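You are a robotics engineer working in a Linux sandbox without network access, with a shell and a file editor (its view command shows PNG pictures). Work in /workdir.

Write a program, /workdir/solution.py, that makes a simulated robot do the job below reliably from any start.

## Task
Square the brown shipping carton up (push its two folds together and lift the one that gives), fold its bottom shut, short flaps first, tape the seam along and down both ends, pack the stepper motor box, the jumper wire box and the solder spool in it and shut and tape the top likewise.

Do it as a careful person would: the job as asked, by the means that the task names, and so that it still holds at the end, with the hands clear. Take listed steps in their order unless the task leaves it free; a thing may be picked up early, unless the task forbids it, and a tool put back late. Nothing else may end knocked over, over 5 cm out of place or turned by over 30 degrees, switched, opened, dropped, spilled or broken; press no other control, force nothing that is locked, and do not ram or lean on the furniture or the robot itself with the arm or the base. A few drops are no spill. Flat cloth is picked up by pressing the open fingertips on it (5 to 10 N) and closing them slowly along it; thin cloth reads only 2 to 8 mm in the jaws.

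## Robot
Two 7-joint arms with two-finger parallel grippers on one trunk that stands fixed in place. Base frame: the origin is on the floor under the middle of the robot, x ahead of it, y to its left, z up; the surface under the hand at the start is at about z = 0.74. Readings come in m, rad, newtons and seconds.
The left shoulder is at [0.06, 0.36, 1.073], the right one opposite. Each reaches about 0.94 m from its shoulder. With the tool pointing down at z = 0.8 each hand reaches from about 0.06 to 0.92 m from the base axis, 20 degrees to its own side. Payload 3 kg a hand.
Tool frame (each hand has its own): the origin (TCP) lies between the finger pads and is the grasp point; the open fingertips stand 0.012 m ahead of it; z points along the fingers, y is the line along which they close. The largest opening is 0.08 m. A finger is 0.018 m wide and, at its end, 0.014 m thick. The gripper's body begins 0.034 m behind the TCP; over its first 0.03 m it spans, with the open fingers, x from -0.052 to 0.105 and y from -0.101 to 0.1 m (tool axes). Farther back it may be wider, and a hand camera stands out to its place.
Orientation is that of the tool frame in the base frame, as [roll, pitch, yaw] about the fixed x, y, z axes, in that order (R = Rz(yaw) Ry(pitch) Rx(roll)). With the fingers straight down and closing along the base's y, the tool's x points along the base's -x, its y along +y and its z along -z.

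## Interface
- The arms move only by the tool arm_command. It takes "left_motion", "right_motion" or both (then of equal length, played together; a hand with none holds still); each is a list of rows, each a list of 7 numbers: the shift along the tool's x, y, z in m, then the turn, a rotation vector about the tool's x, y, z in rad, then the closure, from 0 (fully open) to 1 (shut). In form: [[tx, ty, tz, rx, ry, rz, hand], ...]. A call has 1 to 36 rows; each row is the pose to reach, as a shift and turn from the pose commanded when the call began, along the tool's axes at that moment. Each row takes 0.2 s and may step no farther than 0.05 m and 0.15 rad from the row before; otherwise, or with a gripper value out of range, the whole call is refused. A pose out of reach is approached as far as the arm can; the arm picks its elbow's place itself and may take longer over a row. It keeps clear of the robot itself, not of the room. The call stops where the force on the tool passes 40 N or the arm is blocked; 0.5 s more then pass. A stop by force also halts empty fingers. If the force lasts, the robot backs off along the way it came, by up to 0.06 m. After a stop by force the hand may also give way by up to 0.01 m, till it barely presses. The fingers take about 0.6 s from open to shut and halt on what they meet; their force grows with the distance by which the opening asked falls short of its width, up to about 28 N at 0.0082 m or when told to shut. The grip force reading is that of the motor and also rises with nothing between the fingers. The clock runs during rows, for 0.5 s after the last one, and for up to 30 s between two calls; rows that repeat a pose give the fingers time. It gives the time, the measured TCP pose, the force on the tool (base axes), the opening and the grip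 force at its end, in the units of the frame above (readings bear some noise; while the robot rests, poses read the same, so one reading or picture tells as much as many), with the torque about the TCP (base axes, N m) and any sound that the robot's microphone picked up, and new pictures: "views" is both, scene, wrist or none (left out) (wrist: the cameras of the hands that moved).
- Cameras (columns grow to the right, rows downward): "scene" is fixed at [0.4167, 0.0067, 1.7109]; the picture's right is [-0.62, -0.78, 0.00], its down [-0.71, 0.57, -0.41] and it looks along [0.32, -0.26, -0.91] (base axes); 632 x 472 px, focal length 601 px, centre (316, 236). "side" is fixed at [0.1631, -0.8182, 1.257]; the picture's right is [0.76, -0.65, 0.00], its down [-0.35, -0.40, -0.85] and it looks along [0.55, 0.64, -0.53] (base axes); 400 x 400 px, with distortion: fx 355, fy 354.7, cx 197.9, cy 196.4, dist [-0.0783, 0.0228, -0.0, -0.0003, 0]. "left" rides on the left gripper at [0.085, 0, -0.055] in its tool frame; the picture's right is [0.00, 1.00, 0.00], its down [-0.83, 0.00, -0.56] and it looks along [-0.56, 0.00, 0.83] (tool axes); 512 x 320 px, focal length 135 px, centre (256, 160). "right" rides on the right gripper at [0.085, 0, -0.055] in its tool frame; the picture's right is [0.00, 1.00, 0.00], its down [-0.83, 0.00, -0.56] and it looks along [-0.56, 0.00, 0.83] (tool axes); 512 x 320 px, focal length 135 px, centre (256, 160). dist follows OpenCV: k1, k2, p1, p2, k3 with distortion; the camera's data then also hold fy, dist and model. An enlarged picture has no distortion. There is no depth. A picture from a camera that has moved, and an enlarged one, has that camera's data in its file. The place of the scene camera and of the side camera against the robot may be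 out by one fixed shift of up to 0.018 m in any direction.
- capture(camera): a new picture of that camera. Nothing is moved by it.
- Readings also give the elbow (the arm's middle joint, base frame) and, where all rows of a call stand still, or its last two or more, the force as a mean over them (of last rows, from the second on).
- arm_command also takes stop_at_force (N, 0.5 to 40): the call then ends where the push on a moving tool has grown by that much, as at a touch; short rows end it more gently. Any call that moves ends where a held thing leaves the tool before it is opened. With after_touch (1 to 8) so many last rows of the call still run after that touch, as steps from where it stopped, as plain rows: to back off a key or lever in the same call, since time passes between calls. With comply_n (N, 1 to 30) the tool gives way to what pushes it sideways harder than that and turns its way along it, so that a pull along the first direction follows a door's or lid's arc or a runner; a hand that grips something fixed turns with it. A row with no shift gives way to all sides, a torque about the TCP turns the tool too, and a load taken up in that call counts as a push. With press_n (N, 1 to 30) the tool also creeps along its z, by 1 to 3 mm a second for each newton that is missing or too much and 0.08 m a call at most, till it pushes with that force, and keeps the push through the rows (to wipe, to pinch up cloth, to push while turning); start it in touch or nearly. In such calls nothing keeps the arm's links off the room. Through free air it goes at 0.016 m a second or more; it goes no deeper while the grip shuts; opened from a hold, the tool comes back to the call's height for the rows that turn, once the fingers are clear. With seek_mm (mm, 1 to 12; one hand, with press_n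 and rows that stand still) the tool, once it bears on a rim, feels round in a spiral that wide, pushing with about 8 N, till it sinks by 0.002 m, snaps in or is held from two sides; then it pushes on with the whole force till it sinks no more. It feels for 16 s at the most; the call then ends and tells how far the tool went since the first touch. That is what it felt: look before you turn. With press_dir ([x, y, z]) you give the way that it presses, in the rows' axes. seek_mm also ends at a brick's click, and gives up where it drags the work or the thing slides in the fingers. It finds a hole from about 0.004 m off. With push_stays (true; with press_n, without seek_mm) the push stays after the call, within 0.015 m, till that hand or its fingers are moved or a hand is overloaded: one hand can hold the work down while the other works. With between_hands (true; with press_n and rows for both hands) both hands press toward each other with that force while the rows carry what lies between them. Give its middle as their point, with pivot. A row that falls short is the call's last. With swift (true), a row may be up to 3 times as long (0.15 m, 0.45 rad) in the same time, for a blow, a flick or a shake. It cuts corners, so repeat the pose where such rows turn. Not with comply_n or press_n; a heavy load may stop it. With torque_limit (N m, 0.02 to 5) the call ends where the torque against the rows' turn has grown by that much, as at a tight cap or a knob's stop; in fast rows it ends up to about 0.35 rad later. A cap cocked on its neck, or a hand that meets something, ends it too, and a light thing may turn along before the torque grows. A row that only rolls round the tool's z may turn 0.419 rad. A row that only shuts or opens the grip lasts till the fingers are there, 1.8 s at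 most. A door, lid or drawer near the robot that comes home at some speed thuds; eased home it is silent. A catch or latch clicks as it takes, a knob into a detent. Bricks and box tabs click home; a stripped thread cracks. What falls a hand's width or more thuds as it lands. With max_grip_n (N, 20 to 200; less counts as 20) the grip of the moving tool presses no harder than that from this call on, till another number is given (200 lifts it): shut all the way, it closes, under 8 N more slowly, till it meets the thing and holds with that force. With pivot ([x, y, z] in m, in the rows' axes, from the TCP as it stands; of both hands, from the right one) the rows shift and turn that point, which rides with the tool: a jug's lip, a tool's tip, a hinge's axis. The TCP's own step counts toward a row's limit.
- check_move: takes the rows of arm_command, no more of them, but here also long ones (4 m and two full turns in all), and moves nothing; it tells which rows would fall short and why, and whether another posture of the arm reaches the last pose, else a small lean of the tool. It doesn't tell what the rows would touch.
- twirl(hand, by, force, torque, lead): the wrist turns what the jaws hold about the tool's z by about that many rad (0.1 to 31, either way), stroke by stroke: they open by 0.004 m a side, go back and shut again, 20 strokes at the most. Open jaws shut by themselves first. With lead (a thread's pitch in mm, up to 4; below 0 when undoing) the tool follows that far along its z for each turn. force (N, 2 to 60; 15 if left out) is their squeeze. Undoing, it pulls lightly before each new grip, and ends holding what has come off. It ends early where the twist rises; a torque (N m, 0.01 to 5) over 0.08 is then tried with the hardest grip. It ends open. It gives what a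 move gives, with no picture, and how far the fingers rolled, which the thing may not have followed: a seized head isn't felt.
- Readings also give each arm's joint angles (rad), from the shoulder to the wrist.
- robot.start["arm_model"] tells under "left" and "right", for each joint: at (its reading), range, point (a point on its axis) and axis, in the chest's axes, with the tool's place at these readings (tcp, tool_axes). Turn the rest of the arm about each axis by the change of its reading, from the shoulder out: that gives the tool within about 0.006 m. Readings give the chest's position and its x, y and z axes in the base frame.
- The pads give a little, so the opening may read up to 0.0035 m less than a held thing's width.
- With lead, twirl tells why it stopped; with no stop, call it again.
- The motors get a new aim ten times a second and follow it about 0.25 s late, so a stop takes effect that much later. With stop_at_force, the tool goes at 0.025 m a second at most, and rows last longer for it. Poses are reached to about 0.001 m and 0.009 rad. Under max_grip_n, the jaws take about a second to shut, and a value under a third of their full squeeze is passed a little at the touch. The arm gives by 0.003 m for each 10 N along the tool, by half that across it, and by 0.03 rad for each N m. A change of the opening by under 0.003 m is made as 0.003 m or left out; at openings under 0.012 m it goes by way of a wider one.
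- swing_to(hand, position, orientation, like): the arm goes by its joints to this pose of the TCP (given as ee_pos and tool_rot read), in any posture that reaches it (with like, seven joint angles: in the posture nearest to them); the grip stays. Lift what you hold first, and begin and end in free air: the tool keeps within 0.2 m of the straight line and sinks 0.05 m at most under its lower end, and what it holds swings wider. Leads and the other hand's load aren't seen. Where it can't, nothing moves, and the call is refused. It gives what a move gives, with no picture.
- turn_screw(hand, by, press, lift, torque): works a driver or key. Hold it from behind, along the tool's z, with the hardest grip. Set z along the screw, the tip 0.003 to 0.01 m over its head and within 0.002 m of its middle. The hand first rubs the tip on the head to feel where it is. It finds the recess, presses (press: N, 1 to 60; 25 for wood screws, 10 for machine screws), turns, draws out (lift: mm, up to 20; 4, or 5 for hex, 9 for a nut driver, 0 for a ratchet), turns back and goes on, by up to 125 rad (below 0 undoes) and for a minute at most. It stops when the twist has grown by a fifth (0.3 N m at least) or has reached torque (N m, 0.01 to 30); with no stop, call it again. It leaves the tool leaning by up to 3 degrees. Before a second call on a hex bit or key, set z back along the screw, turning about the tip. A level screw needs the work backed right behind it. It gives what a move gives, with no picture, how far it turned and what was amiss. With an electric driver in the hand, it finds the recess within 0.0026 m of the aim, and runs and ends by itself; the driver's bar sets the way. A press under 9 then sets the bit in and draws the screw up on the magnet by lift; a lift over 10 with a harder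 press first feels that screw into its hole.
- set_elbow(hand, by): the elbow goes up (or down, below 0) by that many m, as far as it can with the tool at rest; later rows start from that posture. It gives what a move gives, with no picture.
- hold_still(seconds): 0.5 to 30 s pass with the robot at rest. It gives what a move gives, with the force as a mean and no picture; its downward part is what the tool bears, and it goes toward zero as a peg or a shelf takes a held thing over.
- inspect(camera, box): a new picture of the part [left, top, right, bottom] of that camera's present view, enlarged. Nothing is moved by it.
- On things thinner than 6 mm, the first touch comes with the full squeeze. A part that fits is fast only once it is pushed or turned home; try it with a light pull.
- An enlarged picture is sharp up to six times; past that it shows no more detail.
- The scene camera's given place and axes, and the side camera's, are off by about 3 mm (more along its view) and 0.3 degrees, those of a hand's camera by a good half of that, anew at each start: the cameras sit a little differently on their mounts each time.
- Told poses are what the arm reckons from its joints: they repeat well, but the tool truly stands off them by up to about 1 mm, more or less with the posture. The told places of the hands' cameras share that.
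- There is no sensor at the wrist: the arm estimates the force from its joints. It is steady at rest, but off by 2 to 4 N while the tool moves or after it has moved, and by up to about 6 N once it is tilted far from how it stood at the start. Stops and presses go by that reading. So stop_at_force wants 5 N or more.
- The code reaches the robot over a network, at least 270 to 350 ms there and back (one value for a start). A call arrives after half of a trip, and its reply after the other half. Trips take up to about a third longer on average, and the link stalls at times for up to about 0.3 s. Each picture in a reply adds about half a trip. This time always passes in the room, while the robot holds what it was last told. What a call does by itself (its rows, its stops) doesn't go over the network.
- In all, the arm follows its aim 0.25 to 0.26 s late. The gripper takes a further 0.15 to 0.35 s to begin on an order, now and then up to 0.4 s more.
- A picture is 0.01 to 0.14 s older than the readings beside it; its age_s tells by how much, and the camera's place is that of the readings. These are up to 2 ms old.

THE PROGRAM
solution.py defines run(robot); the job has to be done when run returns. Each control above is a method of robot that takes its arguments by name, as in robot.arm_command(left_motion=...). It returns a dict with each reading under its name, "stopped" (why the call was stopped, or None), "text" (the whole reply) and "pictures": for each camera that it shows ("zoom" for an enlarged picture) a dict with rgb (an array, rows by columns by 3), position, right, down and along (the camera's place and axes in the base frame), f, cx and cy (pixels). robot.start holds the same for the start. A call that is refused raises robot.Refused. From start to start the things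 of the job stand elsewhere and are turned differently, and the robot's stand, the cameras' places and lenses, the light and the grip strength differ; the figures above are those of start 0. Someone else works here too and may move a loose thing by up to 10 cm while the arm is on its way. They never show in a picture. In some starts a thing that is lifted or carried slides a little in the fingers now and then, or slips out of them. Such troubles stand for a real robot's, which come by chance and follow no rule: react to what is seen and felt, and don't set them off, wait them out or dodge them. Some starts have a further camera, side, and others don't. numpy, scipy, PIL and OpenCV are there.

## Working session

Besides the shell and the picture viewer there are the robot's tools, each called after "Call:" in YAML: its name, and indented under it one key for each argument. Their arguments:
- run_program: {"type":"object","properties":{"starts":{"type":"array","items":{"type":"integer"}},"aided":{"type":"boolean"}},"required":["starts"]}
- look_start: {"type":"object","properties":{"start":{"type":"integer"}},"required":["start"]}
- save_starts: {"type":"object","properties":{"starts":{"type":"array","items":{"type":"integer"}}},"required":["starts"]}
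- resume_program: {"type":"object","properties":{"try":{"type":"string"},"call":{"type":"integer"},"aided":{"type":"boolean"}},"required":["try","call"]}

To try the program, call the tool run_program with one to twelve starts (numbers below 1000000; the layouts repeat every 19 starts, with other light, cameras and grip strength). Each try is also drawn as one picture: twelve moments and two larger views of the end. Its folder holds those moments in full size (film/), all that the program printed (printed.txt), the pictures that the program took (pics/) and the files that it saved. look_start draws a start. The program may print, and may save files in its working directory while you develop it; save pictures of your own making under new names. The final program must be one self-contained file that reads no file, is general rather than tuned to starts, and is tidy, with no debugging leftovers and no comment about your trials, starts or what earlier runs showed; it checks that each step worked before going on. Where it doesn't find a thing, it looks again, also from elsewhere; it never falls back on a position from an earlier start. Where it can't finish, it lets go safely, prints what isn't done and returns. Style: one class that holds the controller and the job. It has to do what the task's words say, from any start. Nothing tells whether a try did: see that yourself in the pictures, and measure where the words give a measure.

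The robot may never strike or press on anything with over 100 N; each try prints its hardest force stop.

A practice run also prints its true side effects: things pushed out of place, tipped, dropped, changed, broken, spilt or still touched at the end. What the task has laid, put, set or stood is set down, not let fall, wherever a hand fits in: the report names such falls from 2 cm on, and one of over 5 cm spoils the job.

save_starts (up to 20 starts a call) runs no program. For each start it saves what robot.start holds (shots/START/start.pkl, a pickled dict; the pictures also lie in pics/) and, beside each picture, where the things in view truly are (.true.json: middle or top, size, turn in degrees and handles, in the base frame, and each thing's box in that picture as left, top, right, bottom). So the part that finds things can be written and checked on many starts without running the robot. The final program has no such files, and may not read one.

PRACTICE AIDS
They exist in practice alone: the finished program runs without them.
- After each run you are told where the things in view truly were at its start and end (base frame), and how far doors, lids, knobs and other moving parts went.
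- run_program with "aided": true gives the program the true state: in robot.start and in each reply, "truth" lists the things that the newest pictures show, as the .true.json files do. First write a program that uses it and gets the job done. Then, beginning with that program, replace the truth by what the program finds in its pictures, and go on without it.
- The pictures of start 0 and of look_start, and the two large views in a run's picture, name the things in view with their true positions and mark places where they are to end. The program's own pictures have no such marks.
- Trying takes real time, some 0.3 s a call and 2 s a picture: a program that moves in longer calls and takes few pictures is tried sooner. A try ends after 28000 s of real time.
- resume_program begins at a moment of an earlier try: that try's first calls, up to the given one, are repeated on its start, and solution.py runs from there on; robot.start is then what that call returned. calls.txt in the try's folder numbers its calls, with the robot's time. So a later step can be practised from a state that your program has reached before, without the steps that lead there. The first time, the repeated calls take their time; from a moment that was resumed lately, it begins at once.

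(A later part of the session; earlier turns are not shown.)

View /workdir/tmp/m.png

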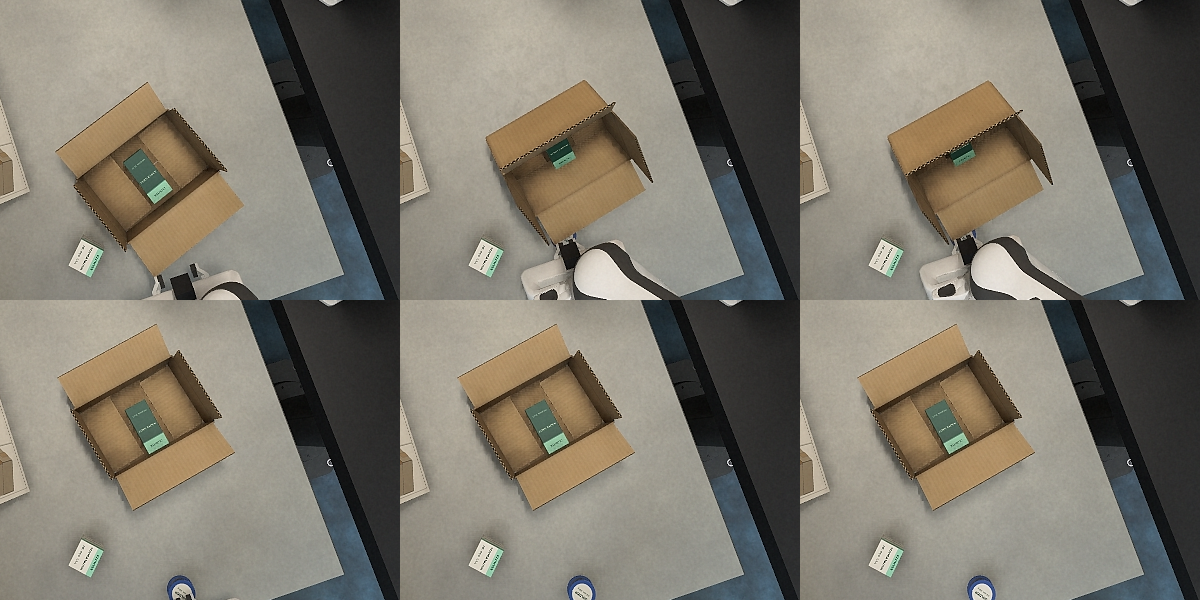

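```bash
cd /workdir; wc -l src/*; cat src/0_head.py
```

```text
  201 src/0_head.py
  157 src/1_sight.py
  144 src/2_control.py
  176 src/3_vision.py
  333 src/4_steps.py
  185 src/5_items.py
  190 src/6_job.py
    4 src/7_run.txt
 1390 total
"""Square up a flat shipping carton, tape its bottom, pack three things in it and tape its top."""
from contextlib import suppress
from functools import cache, partial
from itertools import permutations, product

import cv2
import numpy as np
from scipy.optimize import minimize
from scipy.spatial.transform import Rotation

X, Y, Z = np.eye(3)
TABLE = 0.74
SIDES = {'left': 1, 'right': -1}
CAMERAS = ('scene', *SIDES)

# The carton, measured between the middles of its walls (m).
LENGTH, WIDTH, HEIGHT, FLAP, CARD = 0.223, 0.153, 0.101, 0.075, 0.003
FLAT_LENGTH, FLAT_WIDTH = 0.37, 0.25
RIM_BOTTOM_UP, RIM_UPRIGHT = TABLE + 0.177, TABLE + 0.103      # height of the long flaps' creases
SPREAD = -55.0                                                  # their angle when they have been bent outwards

# The tape gun lying on its plate: origin in the middle of its roll, x towards the roller.
GUN_GRIP, GUN_ROLLER, ROLLER_RADIUS = np.array([-0.075, -0.029, 0.0]), np.array([0.111, -0.0595, 0.0]), 0.012
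GUN_LEAN = -17.0                                                # of the hand, so that the handle's tail bears against it
GUN_RESTS = [(0, 0, 0.029), (90, 6, 0.06), (180, 0, 0.029),     # turn about the handle, pitch, height
             (270, -25, 0.054), (270, 0, 0.054), (270, 23, 0.054)]
CLEARING, GUN_YAW = np.array([0.6, -0.47, TABLE]), 5.0          # where there is room to turn the gun
GUN_WAY = np.array([0.55, -0.41, 0.97])                         # where it is hung upright, the wrist clear of the room's wall
TAIL = 0.045                                                    # the roller's way on an end wall, which stops short of its middle

# The things to pack: size along the jaws, between them and upwards; the turn that leaves them alike.
JUMPER, SPOOL, STEPPER = 'jumper wire box', 'solder spool', 'stepper motor box'
GUN, FLAT, ON_END = 'tape gun', 'flat carton', 'carton on its end'
SIZES = {JUMPER: (0.105, 0.048, 0.030), SPOOL: (0.054, 0.054, 0.030), STEPPER: (0.050, 0.056, 0.048)}
SYMMETRY = {JUMPER: 180, SPOOL: 15, STEPPER: 90}
SURE = {JUMPER: 0.7, SPOOL: 0.45, STEPPER: 0.68, GUN: 0.6}  # the likeness from which a thing counts as seen
# They are stacked in the carton's middle, the only part that a hand can reach down into:
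# place across the carton, height of what they stand on, lean of the hand.
STACK = {JUMPER: (0.008, 0.0035, 25), SPOOL: (0.034, 0.0335, 27), STEPPER: (-0.027, 0.0335, 4)}
GRIP_DEPTH, CARRY_HEIGHT, LEANS = 0.006, TABLE + 0.245, (25, 15, 0, 35)
PARKING = {JUMPER: (0.78, 0.2), SPOOL: (0.68, 0.205), STEPPER: (0.74, 0.06)}

# The hand, and where both arms work well together.
TIP, FINGER_WIDTH, FINGER_THICKNESS, OPENING = 0.012, 0.018, 0.014, 0.08
HAND = np.array([(0, side * y, z, radius) for side in (1, -1) for y, z, radius in (     # as balls, in its own axes
    (0.047, 0.004, 0.01), (0.053, -0.016, 0.013), (0.088, -0.048, 0.015),
    (0.075, -0.062, 0.029), (0.045, -0.062, 0.029), (0.015, -0.062, 0.029))]
    + [(-0.038, 0, -0.06, 0.016), (0.087, 0.02, -0.055, 0.022), (0.087, -0.02, -0.055, 0.022)]
    + [(0, 0, z, 0.05) for z in (-0.12, -0.16, -0.2, -0.24)])
SHOULDER, UPPER_ARM, FOREARM, FOREARM_BULGE = np.array([0.06, 0.36, 1.073]), 0.326, 0.393, 0.075
WRIST, WRIST_OFFSET = 0.207, 0.088
STIFFNESS = 2700.0                                              # N per m that the arm gives
TURNING_PLACE, FLAT_PLACE = np.array([0.55, -0.15, TABLE]), np.array([0.555, -0.085, TABLE])
STATION, STATION_YAW = np.array([0.58, -0.04, TABLE]), 22.0
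OPEN_CARTON = [(STATION + Z * height, STATION_YAW, size) for height, size in (
    (0, (0.23, 0.16, 0.177)),                                   # its body
    (0.132, (0.23, 0.22, 0.018)),                               # its spread flaps, whose rims a hand may brush
    (0, (0.23, 0.28, 0.15)))]                                   # all that lies under them
BENCH = np.array([0.65, -0.31, TABLE]), 0, (0.8, 1.28, 0.1)    # where things are sought
BACKDROP_X, BACKDROP_Y = 0.8, 0.15                              # the instruction card leans beyond this corner
HOME = {'left': np.array([0.45, 0.25, 1.08]), 'right': np.array([0.45, -0.33, 1.08])}
LOOKOUTS = {'left': [(0.45, 0.25, 1.08), (0.62, 0.1, 1.1), (0.33, 0.36, 1.12)],
            'right': [(0.45, -0.33, 1.08), (0.5, -0.56, 1.05), (0.33, -0.42, 1.12)]}
POSTURE = {'left': [-0.1, -0.45, -0.1, 2.5, 0.0, 1.1, -0.2], 'right': [0.0, -0.5, 0.05, 2.5, 0.0, 1.1, 0.05]}


def unit(vector):
    return vector / np.linalg.norm(vector, axis=-1, keepdims=True)


def rot(axis, degrees):
    return cv2.Rodrigues(unit(axis) * np.radians(degrees))[0]


def sin(degrees):
    return np.sin(np.radians(degrees))


def cos(degrees):
    return np.cos(np.radians(degrees))


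def wrap(degrees, period=360.0):
    """The same angle, within half a period of zero."""
    return (degrees + period / 2) % period - period / 2


def frame(z, x):
    """The tool's axes with the fingers along z and the camera towards x."""
    z = unit(z)
    x = unit(x - z * np.dot(x, z))
    return np.column_stack([x, np.cross(z, x), z])


def down(yaw, lean=0.0):
    """Fingers down; at yaw 0 the camera is on the robot's side. A lean raises the camera."""
    return rot(Z, yaw) @ frame(-Z, -X) @ rot(Y, lean)


def touching(point, normal, axes, closure):
    """Where the TCP is when the foremost fingertip corner touches a face at this point."""
    half = OPENING * (1 - closure) / 2 + FINGER_THICKNESS
    x, y = -(axes.T @ normal)[:2]
    corner = [FINGER_WIDTH / 2 * np.clip(x / 0.1, -1, 1), half * np.clip(y / 0.1, -1, 1), TIP]
    return point - axes @ corner


def hand_yaw(hand, yaw):
    """The same yaw, counted within the range over which this wrist turns."""
    middle = -70 * SIDES[hand]
    return middle + wrap(yaw - middle)


def distance(points, box):
    """From points to a box that stands on the table: (place, yaw, (length, width, height))."""
    place, yaw, size = box
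    outside = abs((points - place) @ rot(Z, yaw)) - np.array(size) * [0.5, 0.5, 1]
    return np.linalg.norm(np.maximum(outside, 0), axis=-1) + np.minimum(outside.max(axis=-1), 0)


def outline(name, places, yaw):
    """Points on the footprint of a thing at each of these places."""
    points = np.array(list(product((-0.5, 0, 0.5), (-0.5, 0, 0.5), [0]))) * SIZES[name]
    return places[..., None, :] + (points if name == SPOOL else points @ rot(Z, -yaw))


def grip_height(name):
    return Z * (SIZES[name][2] - GRIP_DEPTH)


def hand_clearance(tcp, axes, boxes, shut=False):
    hand = HAND[HAND[:, 2] < -0.03] if shut else HAND
    balls = np.asarray(tcp)[..., None, :] + hand[:, :3] @ axes.T
    return np.min([distance(balls, box) - hand[:, 3] for box in boxes], axis=(0, -1))


def arm_in(hand, tcp, axes):
    """How far an arm with its elbow up is from being stretched, and points inside its forearm, which bulges on the inner side."""
    shoulder = elbow = SHOULDER * [1, SIDES[hand], 1]
    flange, raised, spans = tcp - axes[:, 2] * WRIST, Z + Y * SIDES[hand] * 0.3, []
    for _ in range(3):
        inward = unit((elbow - flange) @ axes[:, :2] @ axes[:, :2].T)
        wrist = flange + inward * WRIST_OFFSET
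        way, span = unit(wrist - shoulder), np.linalg.norm(wrist - shoulder, axis=-1, keepdims=True)
        along = np.minimum((span ** 2 + UPPER_ARM ** 2 - FOREARM ** 2) / (2 * span), UPPER_ARM)
        elbow = shoulder + way * along + unit(raised - way * (way @ raised)[..., None]) * np.sqrt(UPPER_ARM ** 2 - along ** 2)
        spans.append(span[..., 0])
    bulge = np.cross(inward, axes[:, 2]) * SIDES[hand] * FOREARM_BULGE
    return UPPER_ARM + FOREARM - spans[0], np.array([wrist + (elbow - wrist) * part + aside for part in (0, 0.2) for aside in (0, bulge)])


def ease(hand, tcp, yaw, lean, boxes, caution=1.0, shut=False):
    """How much room and reach an arm has to spare in a pose, up to a comfortable amount; negative if none."""
    axes = down(yaw, lean)
    slack, forearm = arm_in(hand, tcp, axes)
    forearm = np.min([distance(forearm, box) for box in boxes], axis=(0, 1))
    balls = tcp[..., None, :] + HAND[:, :3] @ axes.T
    depth = np.where(balls[..., 1] - HAND[:, 3] < BACKDROP_Y, balls[..., 0] + HAND[:, 3] - (balls[..., 2] - TABLE) / 2, 0)
    free_to = np.maximum(BACKDROP_X, np.where(tcp[..., 1] < BACKDROP_Y + 0.02, tcp[..., 0] + 0.045, 0))
    winding = np.full_like(free_to, min((150 - abs(wrap(yaw + 70 * SIDES[hand]))) / 1000, 0.025))
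    return np.minimum.reduce([slack - 0.008, forearm - 0.057, winding,
                              2 * hand_clearance(tcp, axes, boxes, shut) - 0.004, (free_to - depth.max(axis=-1)) * caution])


@cache
def spots_to_pack_from(name, yaw):
    """The places beside the open carton where the left hand can take a thing up at this yaw."""
    places = block(np.arange(0.55, 0.865, 0.01), np.arange(-0.1, 0.215, 0.01), [TABLE])
    places = places[(places[:, 0] < BACKDROP_X - 0.025) | (places[:, 1] > BACKDROP_Y + 0.03)]
    return places[ease('left', places + grip_height(name), yaw, STACK[name][2], OPEN_CARTON) > 0.004]


def flat_path(centre, angle):
    """The flat carton's poses on its way into place: drawn clear, turned, then pushed in."""
    turn = wrap(90 - angle)
    if abs(turn) < 8 and np.linalg.norm(centre - FLAT_PLACE) < 0.03:
        return [(centre, angle), (FLAT_PLACE, angle + turn)]
    turned = [(TURNING_PLACE, angle + np.clip(turn, -80, 80) * part) for part in np.linspace(0, 1, 13)]
    return ([(place, angle) for place in np.linspace(centre, TURNING_PLACE, 4)[:-1]] + turned
            + [(FLAT_PLACE, angle + turn)] * int(abs(turn) <= 80))


def gun_grip(place, yaw):
    return place + rot(Z, yaw) @ GUN_GRIP + Z * GUN_RESTS[0][2]


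def gun_pose(top, yaw, along, height, tilt, wind=0.0, aside=0.0, shorter=0.0):
    """The hand's pose that brings the hanging gun's roller to a point, given from the middle of the carton's top.

    The hand is wound on about its grip, so that the jaws press the roller on a wall like a spring.
    """
    held = rot(Z, yaw) @ np.column_stack([-Z, X, -Y]) @ rot(Z, tilt)
    roller = top + rot(Z, yaw) @ np.array([along, aside, height])
    return roller + held @ (GUN_GRIP - GUN_ROLLER + X * shorter), held @ rot(Z, wind) @ down(0, GUN_LEAN)


def paced(speed, *pairs):
    """Waypoints of both hands, to be reached at this speed."""
    return [[(*pose, None, None)[:3] + (speed,) for pose in pair] for pair in pairs]
```

```bash
cd /workdir; cat src/5_items.py
```

```text
    # ------------------------------------------------------------------ the things to pack

    def things_besides(self, name):
        return [(*self.items[other], SIZES[other]) for other in self.items if other != name]

    def best_grasp(self, name, boxes, lean):
        """The left hand's easiest (yaw, lean) on a thing, or None."""
        place, yaw = self.items[name]
        room, yaw = max((ease('left', place + grip_height(name), yaw + turn, lean, boxes)
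                         - abs(wrap(yaw + turn + 70)) / 1e5, yaw + turn) for turn in range(0, 360, SYMMETRY[name]))
        return (yaw, lean) if room > 0 else None

    def packing_grasp(self, name, ignored=None):
        """The grasp with which a thing can be packed when its turn has come, or None."""
        later = list(STACK)[list(STACK).index(name) + 1:]
        boxes = [(*self.items[other], SIZES[other]) for other in later if other in self.items and other != ignored]
        return self.best_grasp(name, boxes + OPEN_CARTON, STACK[name][2])

    def room_aside(self, name, places, yaw):
        """How far a thing at these places is from where the carton is turned about and worked on."""
        points = outline(name, places, yaw)
        lane = np.array([0.5, 0, TABLE]), 0, (0.36 if name == STEPPER else 0.28, 1, 0.1)
        turning = np.linalg.norm(points - STATION, axis=-1) - 0.148
        return np.min([turning] + [distance(points, box) for box in [lane] + self.flat_lane], axis=(0, -1))

    def in_the_way(self):
        """The things that lie where the carton needs room, or where they can't be taken up for packing."""
        return [name for name in STACK
                if self.room_aside(name, *self.items[name]) < 0 or not self.best_grasp(name, OPEN_CARTON, STACK[name][2])]

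    def best_spot(self, name, boxes, lean, aside):
        """(merit, place, yaw) of a free spot where a thing can be set down with this lean and is easy to pack from."""
        order = list(STACK)
        leaving = self.in_the_way() if aside else []
        later = [(*self.items[other], SIZES[other]) for other in order[order.index(name) + 1:]
                 if other in self.items and other not in leaving]
        hands = [(self.items[other][0] + grip_height(other), down(*self.packing_grasp(other, name)))
                 for other in order[:order.index(name)] if other in self.items and self.packing_grasp(other, name)]
        best = -np.inf, None, None
        for yaw in range(-195, 31, 15):
            places = spots_to_pack_from(name, yaw)
            needed = np.minimum(ease('left', places + grip_height(name), yaw, lean, boxes),
                                np.min([distance(outline(name, places, yaw), box) for box in boxes], axis=(0, -1)) - 0.008)
            if aside:
                needed = np.minimum(needed, self.room_aside(name, places, yaw) - 0.006)
            places, needed = places[needed > 0], needed[needed > 0]
            wanted = np.min([ease('left', places + grip_height(name), yaw, STACK[name][2], later + OPEN_CARTON)]
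                            + [2 * hand_clearance(point - places, axes, [(0 * Z, yaw, SIZES[name])]) - 0.004
                               for point, axes in hands], axis=0)
            merit = (np.minimum(needed, 0.012) + np.clip(wanted, -0.02, 0.012) + 0.02 * (wanted > 0.004)
                     - np.linalg.norm(places[:, :2] - PARKING[name], axis=1) / 8)
            best = max([best, *((value, place, yaw) for value, place in zip(merit, places))], key=lambda spot: spot[0])
        return best

    def plan_shift(self, name, carton, aside):
        """A move that carries the named thing, or one that hinders its grasp, to a good spot; or None."""
        apart = {other: np.linalg.norm(self.items[other][0] - self.items[name][0]) for other in self.items}
        for mover in sorted(apart, key=apart.get):
            rest = [(*self.items[other], SIZES[other]) for other in self.items if other not in (name, mover)] + carton
            boxes = self.things_besides(mover) + carton
            grasps = filter(None, (self.best_grasp(mover, boxes, lean) for lean in LEANS))
            if apart[mover] < 0.16 and any(self.best_grasp(name, rest, lean) for lean in LEANS):
                plans = [(*self.best_spot(mover, boxes, grasp[1], aside), grasp) for grasp in grasps]
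                _, place, yaw, grasp = max(plans, key=lambda plan: plan[0], default=(None,) * 4)
                if place is not None and (mover == name or np.linalg.norm(place - self.items[mover][0]) > 0.025):
                    return (mover, (place, self.items[mover][1] + yaw - grasp[0]),
                            partial(self.shift_item, mover, grasp, (place, yaw), boxes))
        return None

    def plan_slide(self, name, carton):
        """A move that draws a thing that can't be gripped where it lies to an easier place; or None."""
        (place, yaw), boxes = self.items[name], self.things_besides(name) + carton[:2]
        shifts = np.array([rot(Z, way) @ X * length for way in range(0, 360, 15) for length in (0.03, 0.06, 0.09, 0.12)])
        shifts = shifts[(place + shifts)[:, 1] < max(place[1], 0.21) + 0.001]
        tracks = place + shifts[:, None] * np.linspace(0.2, 1, 5)[:, None]
        room = np.min([distance(outline(name, tracks, yaw), box) for box in boxes], axis=(0, 2, 3))
        gain = np.max([ease('left', place + shifts + grip_height(name), yaw + turn, lean, boxes + carton)
                       for turn, lean in product(range(0, 360, SYMMETRY[name]), (0, 25))], axis=0)
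        for shift in shifts[np.argsort(np.linalg.norm(shifts, axis=1) / 50 - gain - np.minimum(room, 0.005) * 20)[:8]]:
            point = place + unit(shift) * 0.012 + Z * SIZES[name][2]
            merit, *pose = max(
                (ease(hand, point + Z * TIP + [0 * Z, shift, down(turn, lean) @ Z * -0.09], turn, lean, boxes, 0.1, True).min()
                 - abs(lean) / 1e4 - 0.01 * (hand == 'right'), hand, turn, lean) for hand, side in SIDES.items()
                for turn, lean in product(range(-195 * side, 61 * side, 15 * side), (-30, -15, 0, 20, 35, 45)))
            if merit > -0.018:
                return name, (place + shift, yaw), partial(self.slide_item, name, point, shift, *pose)
        return None

    def make_way(self, waiting, carton, aside):
        """Plans moves, each (thing, its new pose, action), until no thing is waiting any more, and makes the first."""
        items, plans = self.items, []
        for order in permutations(waiting()):
            self.items, moves = dict(items), []
            while (names := [name for name in (*order, *STACK) if name in waiting()]) and len(moves) < 7:
                move = self.plan_shift(names[0], carton, aside) or self.plan_slide(names[0], carton)
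                if not move:
                    break
                moves.append(move)
                self.items[move[0]] = move[1]
            plans += [(bool(names), len(moves), moves[0])] if moves else []
            if not names and len(moves) <= len(order):
                break
        self.items = items
        if not plans:
            raise RuntimeError('a thing to pack is out of reach')
        name, pose, action = min(plans, key=lambda plan: plan[:2])[2]
        action()
        self.items[name] = pose

    def slide_item(self, name, point, shift, hand, yaw, lean):
        """Presses a hand's fingertips on a point of a thing and draws it over the table."""
        press, back = touching(point, Z, down(yaw, lean), 0.85) - Z * 0.003, down(yaw, lean) @ Z * -0.09
        self.reach_in(hand, self.turning(hand, press + back + Z * 0.12, yaw, lean) + [(press + back, None, 0.85)])
        self.expect(name, *self.items[name])
        self.confirm([hand])
        self.move_hand(hand, [(press + back / 6, None, None, 0.07), (press, None, None, 0.015),
                              (press + shift, None, None, 0.05), (press + shift + back / 3,), (press + shift + Z * 0.2,)])

    def take_item(self, name, yaw, lean):
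        """Looks at a thing from close by, grips it and lifts it a little."""
        place, first = self.items[name]
        model = partial(placed, HUES[name], height=place[2] - TABLE)
        self.reach_in('left', self.turning('left', np.r_[place[:2], CARRY_HEIGHT], yaw, lean)
                      + [(place + grip_height(name) + Z * 0.065, None, 0)])
        (x, y, seen), sure = self.measure(model, (*place[:2], first), first_steps(name), ['left'])
        turn = wrap(seen - first, SYMMETRY[name])
        if sure > 0.45:
            self.items[name] = np.array([x, y, place[2]]), seen
        if sure <= 0.45 or np.hypot(x - place[0], y - place[1]) > 0.012 or abs(turn) > 10:
            raise RuntimeError(f'the {name} has been moved')
        tcp = self.items[name][0] + grip_height(name)
        self.move(left=[(tcp + Z * 0.065, down(yaw + turn, lean)), (tcp + Z * 0.03,), (tcp, None, None, 0.06)])
        self.taken = tcp, yaw + turn, lean
        self.seize('left', 20)
        self.carry('left', [(tcp + Z * 0.02, None, None, 0.05)])

    def set_down(self, tcp):
        """Lowers the thing in the left hand until it stands. The fingers open only a little, so as not to jam against flaps."""
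        self.move(left=(tcp - Z * 0.006,), speed=0.02, stop_at_force=6, may_stop=True)
        self.release('left', 1 - (self.gap('left') + 0.008) / OPENING)
        self.move(left=[self.shifted('left', Z * 0.03) + (None, None, 0.06), (np.r_[tcp[:2], CARRY_HEIGHT], None, 0)])

    def put_item_back(self):
        tcp, yaw, lean = self.taken
        above = np.r_[self.aim['left'][0][:2], CARRY_HEIGHT]
        self.carry('left', [(above,)] + self.turning('left', np.r_[tcp[:2], CARRY_HEIGHT], yaw, lean, lean, above)
                   + [(tcp + Z * 0.02, None, None, 0.1)])
        self.set_down(tcp)

    def shift_item(self, name, grasp, spot, boxes):
        """Carries a thing to a spot, no higher than it has to."""
        self.take_item(name, *grasp)
        start, end = self.items[name][0], spot[0]
        track = np.linspace(start, end, 30)
        in_line = [box[2][2] for box in boxes if distance(track, box).min() < 0.13]
        lift = grip_height(name) + Z * (max(in_line, default=0) + 0.018)
        self.carry('left', [(start + lift,)] + self.turning('left', end + lift, spot[1], grasp[1], grasp[1], start + lift)
                   + [(end + grip_height(name) + Z * 0.015, None, None, 0.1)])
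        self.set_down(end + grip_height(name))

    def slot(self, name):
        """Where a thing belongs in the carton."""
        return self.carton[0] + rot(Z, self.carton[1]) @ Y * STACK[name][0] + Z * STACK[name][1]

    def lower_into(self, name):
        """Carries the thing in the left hand into the carton."""
        tcp, lean = self.slot(name) + grip_height(name), STACK[name][2]
        above = np.r_[self.aim['left'][0][:2], CARRY_HEIGHT]
        self.carry('left', [(above,)] + self.turning('left', np.r_[tcp[:2], CARRY_HEIGHT], self.carton[1] - 90, lean, self.taken[2], above))
        self.carry('left', [(tcp + Z * 0.075, None, None, 0.15), (tcp + Z * 0.045, None, None, 0.04)])
        self.set_down(tcp)

    def find_inside(self, name):
        """Looks down into the carton. Gives the thing's (place, yaw) if it lies in there."""
        (centre, yaw), slot = self.carton, self.slot(name)
        model, steps = partial(placed, LOOKS[name]), (*first_steps(name), 0)
        self.move(left=self.turning('left', np.r_[slot[:2], CARRY_HEIGHT], yaw - 90, STACK[name][2]))
        found, sure = self.measure(model, [(*slot[:2], yaw + turn, slot[2] - TABLE) for turn in range(0, 360, 90)], steps, ['left'])
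        if sure < 0.65:
            floors = [(0.0035 + 0.03 * layer,) for layer in range(list(STACK).index(name) + 1)]
            found, sure = self.search(model, floors, steps, 'left', (), (centre, yaw, (LENGTH, WIDTH, HEIGHT)))
        if sure > (0.6 if name == STEPPER else 0.25):           # the stepper box has its colours in common with the others
            return np.r_[found[:2], TABLE + found[3]], found[2]
        return None
```

```bash
cd /workdir; cat src/6_job.py src/7_run.txt; cat src/2_control.py
```

```text
    # ------------------------------------------------------------------ the job
    # Each stage first looks. It tells True if it sees its work done, and otherwise works on it.

    def lay_ready(self):
        """Moves the things out of the way, and then the flat carton into place."""
        centre, angle = self.flat = self.find_flat(self.flat)
        self.align_scene_camera(centre, angle)
        path = flat_path(centre, angle)
        self.flat_lane = [(*pose, (FLAT_LENGTH, FLAT_WIDTH, 0.013)) for pose in path + flat_path(*path[-1])]
        self.find_items(STACK, ['scene', 'left'])
        self.go_home()
        self.expect(FLAT, centre, angle)
        if self.in_the_way():
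            self.make_way(self.in_the_way, self.flat_lane[:1], aside=True)
        elif abs(angle - 90) < 6 and np.linalg.norm(centre - FLAT_PLACE) < 0.012:
            return True
        elif np.linalg.norm((centre - SHOULDER)[:2]) > 0.77:
            self.drag_flat(centre, TURNING_PLACE)
            self.flat = TURNING_PLACE, angle
        else:
            self.turn_flat(centre, angle)
            self.flat = path[-1]

    def square_carton(self):
        offset = X * (FLAT_LENGTH - LENGTH) / 2
        if self.lying is not None:
            middle, angle, wall = self.find_lying()
            if wall > 68:
                return True
            if wall > 12:
                return self.square_up(middle - rot(Z, angle) @ offset, angle, int(wall))
        if self.lay_ready():
            centre, angle = self.flat
            self.lying = (*(centre + rot(Z, angle) @ (offset + X * 0.015))[:2], angle, 80)
            self.square_up(centre, angle)

    def turn_bottom_up(self):
        if self.carton:
            with suppress(LookupError):
                return bool(self.find_standing(RIM_BOTTOM_UP, (0, 0)))
        middle, angle, wall = self.find_lying()
        self.carton = None
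        middle = middle - rot(Z, angle) @ X * WIDTH * cos(wall) / 2 + Z * 0.0785
        self.roll_over(middle, angle - 90, 0.113, Z * 0.042, STATION + Z * 0.126, 0, 0.165, 0)
        self.carton = STATION, 90

    def line_up(self, rim, *flaps):
        """Brings the open carton to the station. Until its bottom is taped, it has to be held square too."""
        centre, yaw, skew, _, _ = self.find_standing(rim, *flaps)
        if abs(yaw - STATION_YAW) < 6 and np.linalg.norm(centre - STATION) < 0.02 and (abs(skew) < 6 or self.taped):
            return True
        self.swivel(centre, yaw, rim)
        self.carton = STATION, STATION_YAW

    def open_wide(self):
        if self.line_up(RIM_UPRIGHT, (0, 0), (0, SPREAD)):
            return self.found[-1] < -35 or self.spread_long_flaps(*self.carton, RIM_UPRIGHT)

    def shut_short_flaps(self, rim, long):
        centre, yaw, _, short, _ = self.find_standing(rim, (0, long), (88, long))
        if short > 55:
            return True
        self.fold_short_flaps(centre, yaw, rim)

    def shut_long_flaps(self, rim, long):
        centre, yaw, _, _, long = self.find_standing(rim, (88, long), (88, 42))
        if long > 25:
            return True
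        self.fold_long_flaps(centre, yaw, rim, int(long) - 6)

    def lay_gun_ready(self, rim):
        """A gun that has fallen is drawn into the open, laid on its plate and turned so that it can be gripped."""
        centre, turned = self.carton
        place, yaw, turn = self.find_gun(['scene', 'right'], standing_carton(rim, *centre[:2], turned, 0, 88, 45)[0][1])
        if turn in (90, 270):
            self.topple_gun(place, yaw, turn)
        elif place[1] > -0.34 or abs(yaw - GUN_YAW) > 70 and np.linalg.norm(place - CLEARING) > 0.05:
            carton = centre, turned, (LENGTH + 0.01, WIDTH + 0.01, 0.22)
            _, *grasp = max((ease('right', place + Z * 0.064, turn, lean, [carton], 0.1) + lean / 1e4, turn, lean)
                            for turn, lean in product(range(-60, 166, 15), (0, -12, -22)))
            self.slide_gun(place, [place - Y * 0.12] * bool(place[1] > -0.34) + [CLEARING], *grasp)
        elif abs(yaw - GUN_YAW) > 70 and not turn:
            self.steer_gun(place, yaw)
        elif turn:
            self.flip_gun(place, yaw)
        else:
            return True

    def tape_seam(self, rim):
        if not self.lay_gun_ready(rim):
            return False
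        if self.taped == rim and (np.linalg.norm(self.gun[0] - self.gun_home[0]) > 0.025 or abs(self.gun[1] - self.gun_home[1]) > 15):
            self.take_gun()
            return self.put_gun_back()
        self.go_home()
        centre, yaw, _, _, long = self.find_standing(rim, (88, 40), (88, 88))
        if long > 75 and self.taped == rim:
            return True
        self.hold_flaps_shut(centre, yaw, rim)
        self.take_gun()
        self.run_tape(centre, yaw, rim)
        self.put_gun_back()
        self.move(left=self.shifted('left', Z * 0.1))

    def turn_upright(self):
        centre, yaw, *_ = self.find_standing(RIM_BOTTOM_UP, (90, 90))
        self.roll_over(centre + Z * 0.126, yaw, 0.078, 0 * Z, STATION + Z * 0.113, STATION_YAW, 0.182, 15)
        self.expect(ON_END, STATION, STATION_YAW)
        self.roll_over(STATION + Z * 0.113, STATION_YAW, 0.078, Z * 0.01 - X * 0.03, STATION + Z * 0.052, STATION_YAW, 0.14, 15)
        self.carton = STATION, STATION_YAW
        self.go_home()
        return bool(self.find_standing(RIM_UPRIGHT, (0, 0)))

    def pack(self, name):
        if not self.open_wide():
            return False
        if self.brought != name:
            self.find_items(self.items, ['scene', 'left'], self.sought(*self.found)[0][1])
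            self.go_home()
            grasp = self.packing_grasp(name)
            if not grasp:
                return self.make_way(lambda: [] if self.packing_grasp(name) else [name], OPEN_CARTON, aside=False)
            self.take_item(name, *grasp)
            self.brought = name
            self.lower_into(name)
        inside = self.find_inside(name)
        if not inside:
            self.brought = None
            return False
        along, across, _ = (inside[0] - self.slot(name)) @ rot(Z, self.carton[1])
        if name == JUMPER or abs(across) < 0.009 or abs(along) > 0.014:
            del self.items[name]
            return True
        self.items[name] = inside
        self.take_item(name, self.carton[1] - 90, np.interp(STACK[name][0] + across, *zip(STACK[STEPPER][::2], STACK[SPOOL][::2])))
        self.lower_into(name)

    def stages(self):
        closing = {rim: [(f"fold the {end}'s short flaps", partial(self.shut_short_flaps, rim, long)),
                         (f"fold the {end}'s long flaps", partial(self.shut_long_flaps, rim, long)),
                         (f'tape the {end}', partial(self.tape_seam, rim))]
                   for rim, long, end in ((RIM_BOTTOM_UP, 0, 'bottom'), (RIM_UPRIGHT, SPREAD, 'top'))}
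        return [('square the carton up', self.square_carton),
                ('turn it bottom up', self.turn_bottom_up), ('line it up', partial(self.line_up, RIM_BOTTOM_UP, (0, 0))),
                *closing[RIM_BOTTOM_UP],
                ('turn it upright', self.turn_upright), ("open the top's long flaps", self.open_wide),
                *((f'pack the {name}', partial(self.pack, name)) for name in STACK), *closing[RIM_UPRIGHT]]

    def back_off(self):
        """Sets down what the hands hold and takes them clear."""
        for hand, put_back in (('right', self.put_gun_back), ('left', self.put_item_back)) * 2:
            if self.holds(hand):
                with suppress(RuntimeError):
                    put_back()
        for hand in filter(self.holds, SIDES):
            self.move_hand(hand, (np.r_[self.aim[hand][0][:2], TABLE + TIP],), stop_at_force=8, may_stop=True)
        self.loaded.clear()
        self.move(**{hand: [(None, None, 0)] * 3 + [self.shifted(hand, Z * 0.1 * (self.aim[hand][0][2] < 1.03))] for hand in SIDES},
                  may_stop=True)
        self.go_home()

    def see_through(self, stage):
        troubles = 0
        for _ in range(40):
            try:
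                self.go_home()
                if stage():
                    return
            except (RuntimeError, self.robot.Refused) as trouble:
                print(f'Starting over, since {trouble}.')
                troubles += 4 if 'force' in str(trouble) or 'blocked' in str(trouble) else 1
                if troubles > 12:
                    break
                self.back_off()
        raise RuntimeError('it failed again and again')

    def do_job(self):
        stages = self.stages()
        try:
            self.go_home()
            self.learn_cameras()
            while stages:
                self.see_through(stages[0][1])
                del stages[0]
            self.go_home()
        except (RuntimeError, LookupError, self.robot.Refused) as trouble:
            with suppress(RuntimeError, self.robot.Refused):
                self.back_off()
            print(f'Stopped, since {trouble}. Not done:', '; '.join(name for name, _ in stages) or 'taking the hands home')


def run(robot):
    CartonPacker(robot).do_job()


class CartonPacker:
    """Controller and job. A waypoint is (position, axes, closure, speed); None or nothing keeps a part."""

    def __init__(self, robot):
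        self.robot = robot
        self.reading = robot.start
        self.aim = {hand: self.pose(hand) for hand in SIDES}
        self.closure = {hand: 1 - self.gap(hand) / OPENING for hand in SIDES}
        self.loaded, self.heard = set(), ''
        self.cameras, self.views, self.screens = {}, [], ()
        self.sought = self.found = self.flat = self.lying = self.carton = self.gun = self.gun_home = self.taken = self.brought = self.taped = None
        self.items, self.flat_lane = {}, []

    # ------------------------------------------------------------------ controller

    def call(self, control, **arguments):
        reply = getattr(self.robot, control)(**arguments)
        if 'left_ee_pos' in reply:
            self.reading = reply
        self.heard += ''.join(line for line in reply['text'].split('\n') if line.startswith('heard'))
        return reply

    def pose(self, hand):
        angles = self.reading[hand + '_tool_rot']
        return np.array(self.reading[hand + '_ee_pos']), Rotation.from_euler('xyz', angles).as_matrix()

    def gap(self, hand):
        return self.reading[hand + '_finger_gap']

    def force(self, hand):
        return np.array(self.reading[hand + '_force'])

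    def rows(self, paths, speed, turn):
        """Cuts the hands' paths into rows of equal timing."""
        now = {hand: (*self.aim[hand], self.closure[hand]) for hand in paths}
        rows = {hand: [] for hand in paths}
        for index in range(max(map(len, paths.values()))):
            steps, goals = 1, {}
            for hand, path in paths.items():
                given = (*path[min(index, len(path) - 1)], None, None, None)
                goal = tuple(old if new is None else new for old, new in zip(now[hand], given))
                twist = Rotation.from_matrix(now[hand][1].T @ goal[1]).as_rotvec()
                length = np.linalg.norm(goal[0] - now[hand][0]) / min(0.2 * (given[3] or speed), 0.049)
                steps = max(steps, int(np.ceil(max(length, np.linalg.norm(twist) / min(0.2 * turn, 0.148)) - 0.001)))
                goals[hand] = goal, twist
            for hand, (goal, twist) in goals.items():
                position, axes, _ = now[hand]
                for part in np.arange(1, steps + 1) / steps:
                    turned = axes @ Rotation.from_rotvec(twist * part).as_matrix()
                    rows[hand].append((position + (goal[0] - position) * part, turned, goal[2]))
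                now[hand] = goal
        return rows

    def move(self, left=None, right=None, speed=0.24, turn=0.74, may_stop=False, **options):
        """Moves through waypoints. Tells whether it got there; a stop raises unless may_stop."""
        paths = {hand: path if isinstance(path, list) else [path]
                 for hand, path in (('left', left), ('right', right)) if path is not None}
        rows = self.rows(paths, speed, turn)
        for first in range(0, max(map(len, rows.values())), 36):
            motions = {}
            for hand in paths:
                origin, base = self.aim[hand]
                motions[hand + '_motion'] = [
                    np.r_[base.T @ (position - origin), Rotation.from_matrix(base.T @ axes).as_rotvec(),
                          np.clip(closure, 0, 1)].tolist() for position, axes, closure in rows[hand][first:first + 36]]
            reply = self.call('arm_command', **motions, **options)
            for hand in paths:
                position, axes, self.closure[hand] = rows[hand][first:first + 36][-1]
                self.aim[hand] = position, axes
            self.loaded -= {hand for hand in paths if 'left the tool' in (reply['stopped'] or '')}
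            short = [hand for hand in paths if 'out of reach' in reply['text'] and not self.has_arrived(hand)]
            self.aim.update({hand: self.pose(hand) for hand in (SIDES if reply['stopped'] else short)})
            if (reply['stopped'] or short) and may_stop:
                return False
            if reply['stopped'] or short:
                raise RuntimeError(f'a move was cut short ({reply["stopped"] or "a pose is out of reach"})')
        return True

    def has_arrived(self, hand):
        return all(np.linalg.norm(told - aimed) < limit for told, aimed, limit in zip(self.pose(hand), self.aim[hand], (0.004, 0.04)))

    def move_both(self, pairs, **options):
        return self.move([pair[0] for pair in pairs], [pair[1] for pair in pairs], **options)

    def move_hand(self, hand, path, **options):
        return self.move(**{hand: path}, **options)

    def shifted(self, hand, shift):
        return (self.aim[hand][0] + shift,)

    def seize(self, hand, force):
        self.move_hand(hand, [(None, None, 1)] * 2, max_grip_n=force)
        self.loaded.add(hand)

    def release(self, hand, closure):
        self.loaded.discard(hand)
        self.move_hand(hand, [(None, None, closure)] * 2)

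    def holds(self, hand):
        return hand in self.loaded and self.gap(hand) > 0.012

    def carry(self, hand, path):
        """Moves a hand that holds a thing, and makes sure that the thing comes along."""
        if self.holds(hand):
            self.move_hand(hand, path)
        if not self.holds(hand):
            raise RuntimeError('the thing is no longer in the fingers')

    def swing(self, hand, position, axes, like):
        angles = Rotation.from_matrix(axes).as_euler('xyz')
        reply = self.call('swing_to', hand=hand, position=position.tolist(), orientation=angles.tolist(), like=like)
        self.aim[hand] = position, axes
        if reply['stopped']:
            self.aim = {hand: self.pose(hand) for hand in SIDES}
            raise RuntimeError(f'a swing was cut short ({reply["stopped"]})')

    def go_home(self, *hands):
        """Takes hands that are in free air back beside the work, in the arms' usual posture."""
        hands = [hand for hand in hands or SIDES if np.linalg.norm(self.aim[hand][0] - HOME[hand]) > 0.005]
        if hands:
            self.move(**{hand: ((self.aim[hand][0] + HOME[hand]) / 2 * (X + Y) + max(self.aim[hand][0][2], 1.03) * Z, None, 0)
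                         for hand in hands})
        for hand in hands:
            try:
                self.swing(hand, HOME[hand], down(0), POSTURE[hand])
            except self.robot.Refused:
                self.move_hand(hand, self.turning(hand, HOME[hand], 0))

    def reach_in(self, hand, path):
        """Moves one hand while the other makes room for it."""
        self.move(**{name: path if name == hand else (HOME[name] + Y * side * 0.2,) for name, side in SIDES.items()})

    def yaw(self, hand):
        closing = self.aim[hand][1] @ Y
        return hand_yaw(hand, np.degrees(np.arctan2(-closing[0], closing[1])))

    def turning(self, hand, position, yaw, lean=0.0, first_lean=0.0, start=None):
        """Waypoints to a pose with the fingers down, turning the way that the wrist allows."""
        start, first, last = self.aim[hand][0] if start is None else start, self.yaw(hand), hand_yaw(hand, yaw)
        parts = np.linspace(0, 1, 2 + int(abs(last - first) / 60))[1:]
        return [(start + (position - start) * part, down(first + (last - first) * part, first_lean + (lean - first_lean) * part))
                for part in parts]
```

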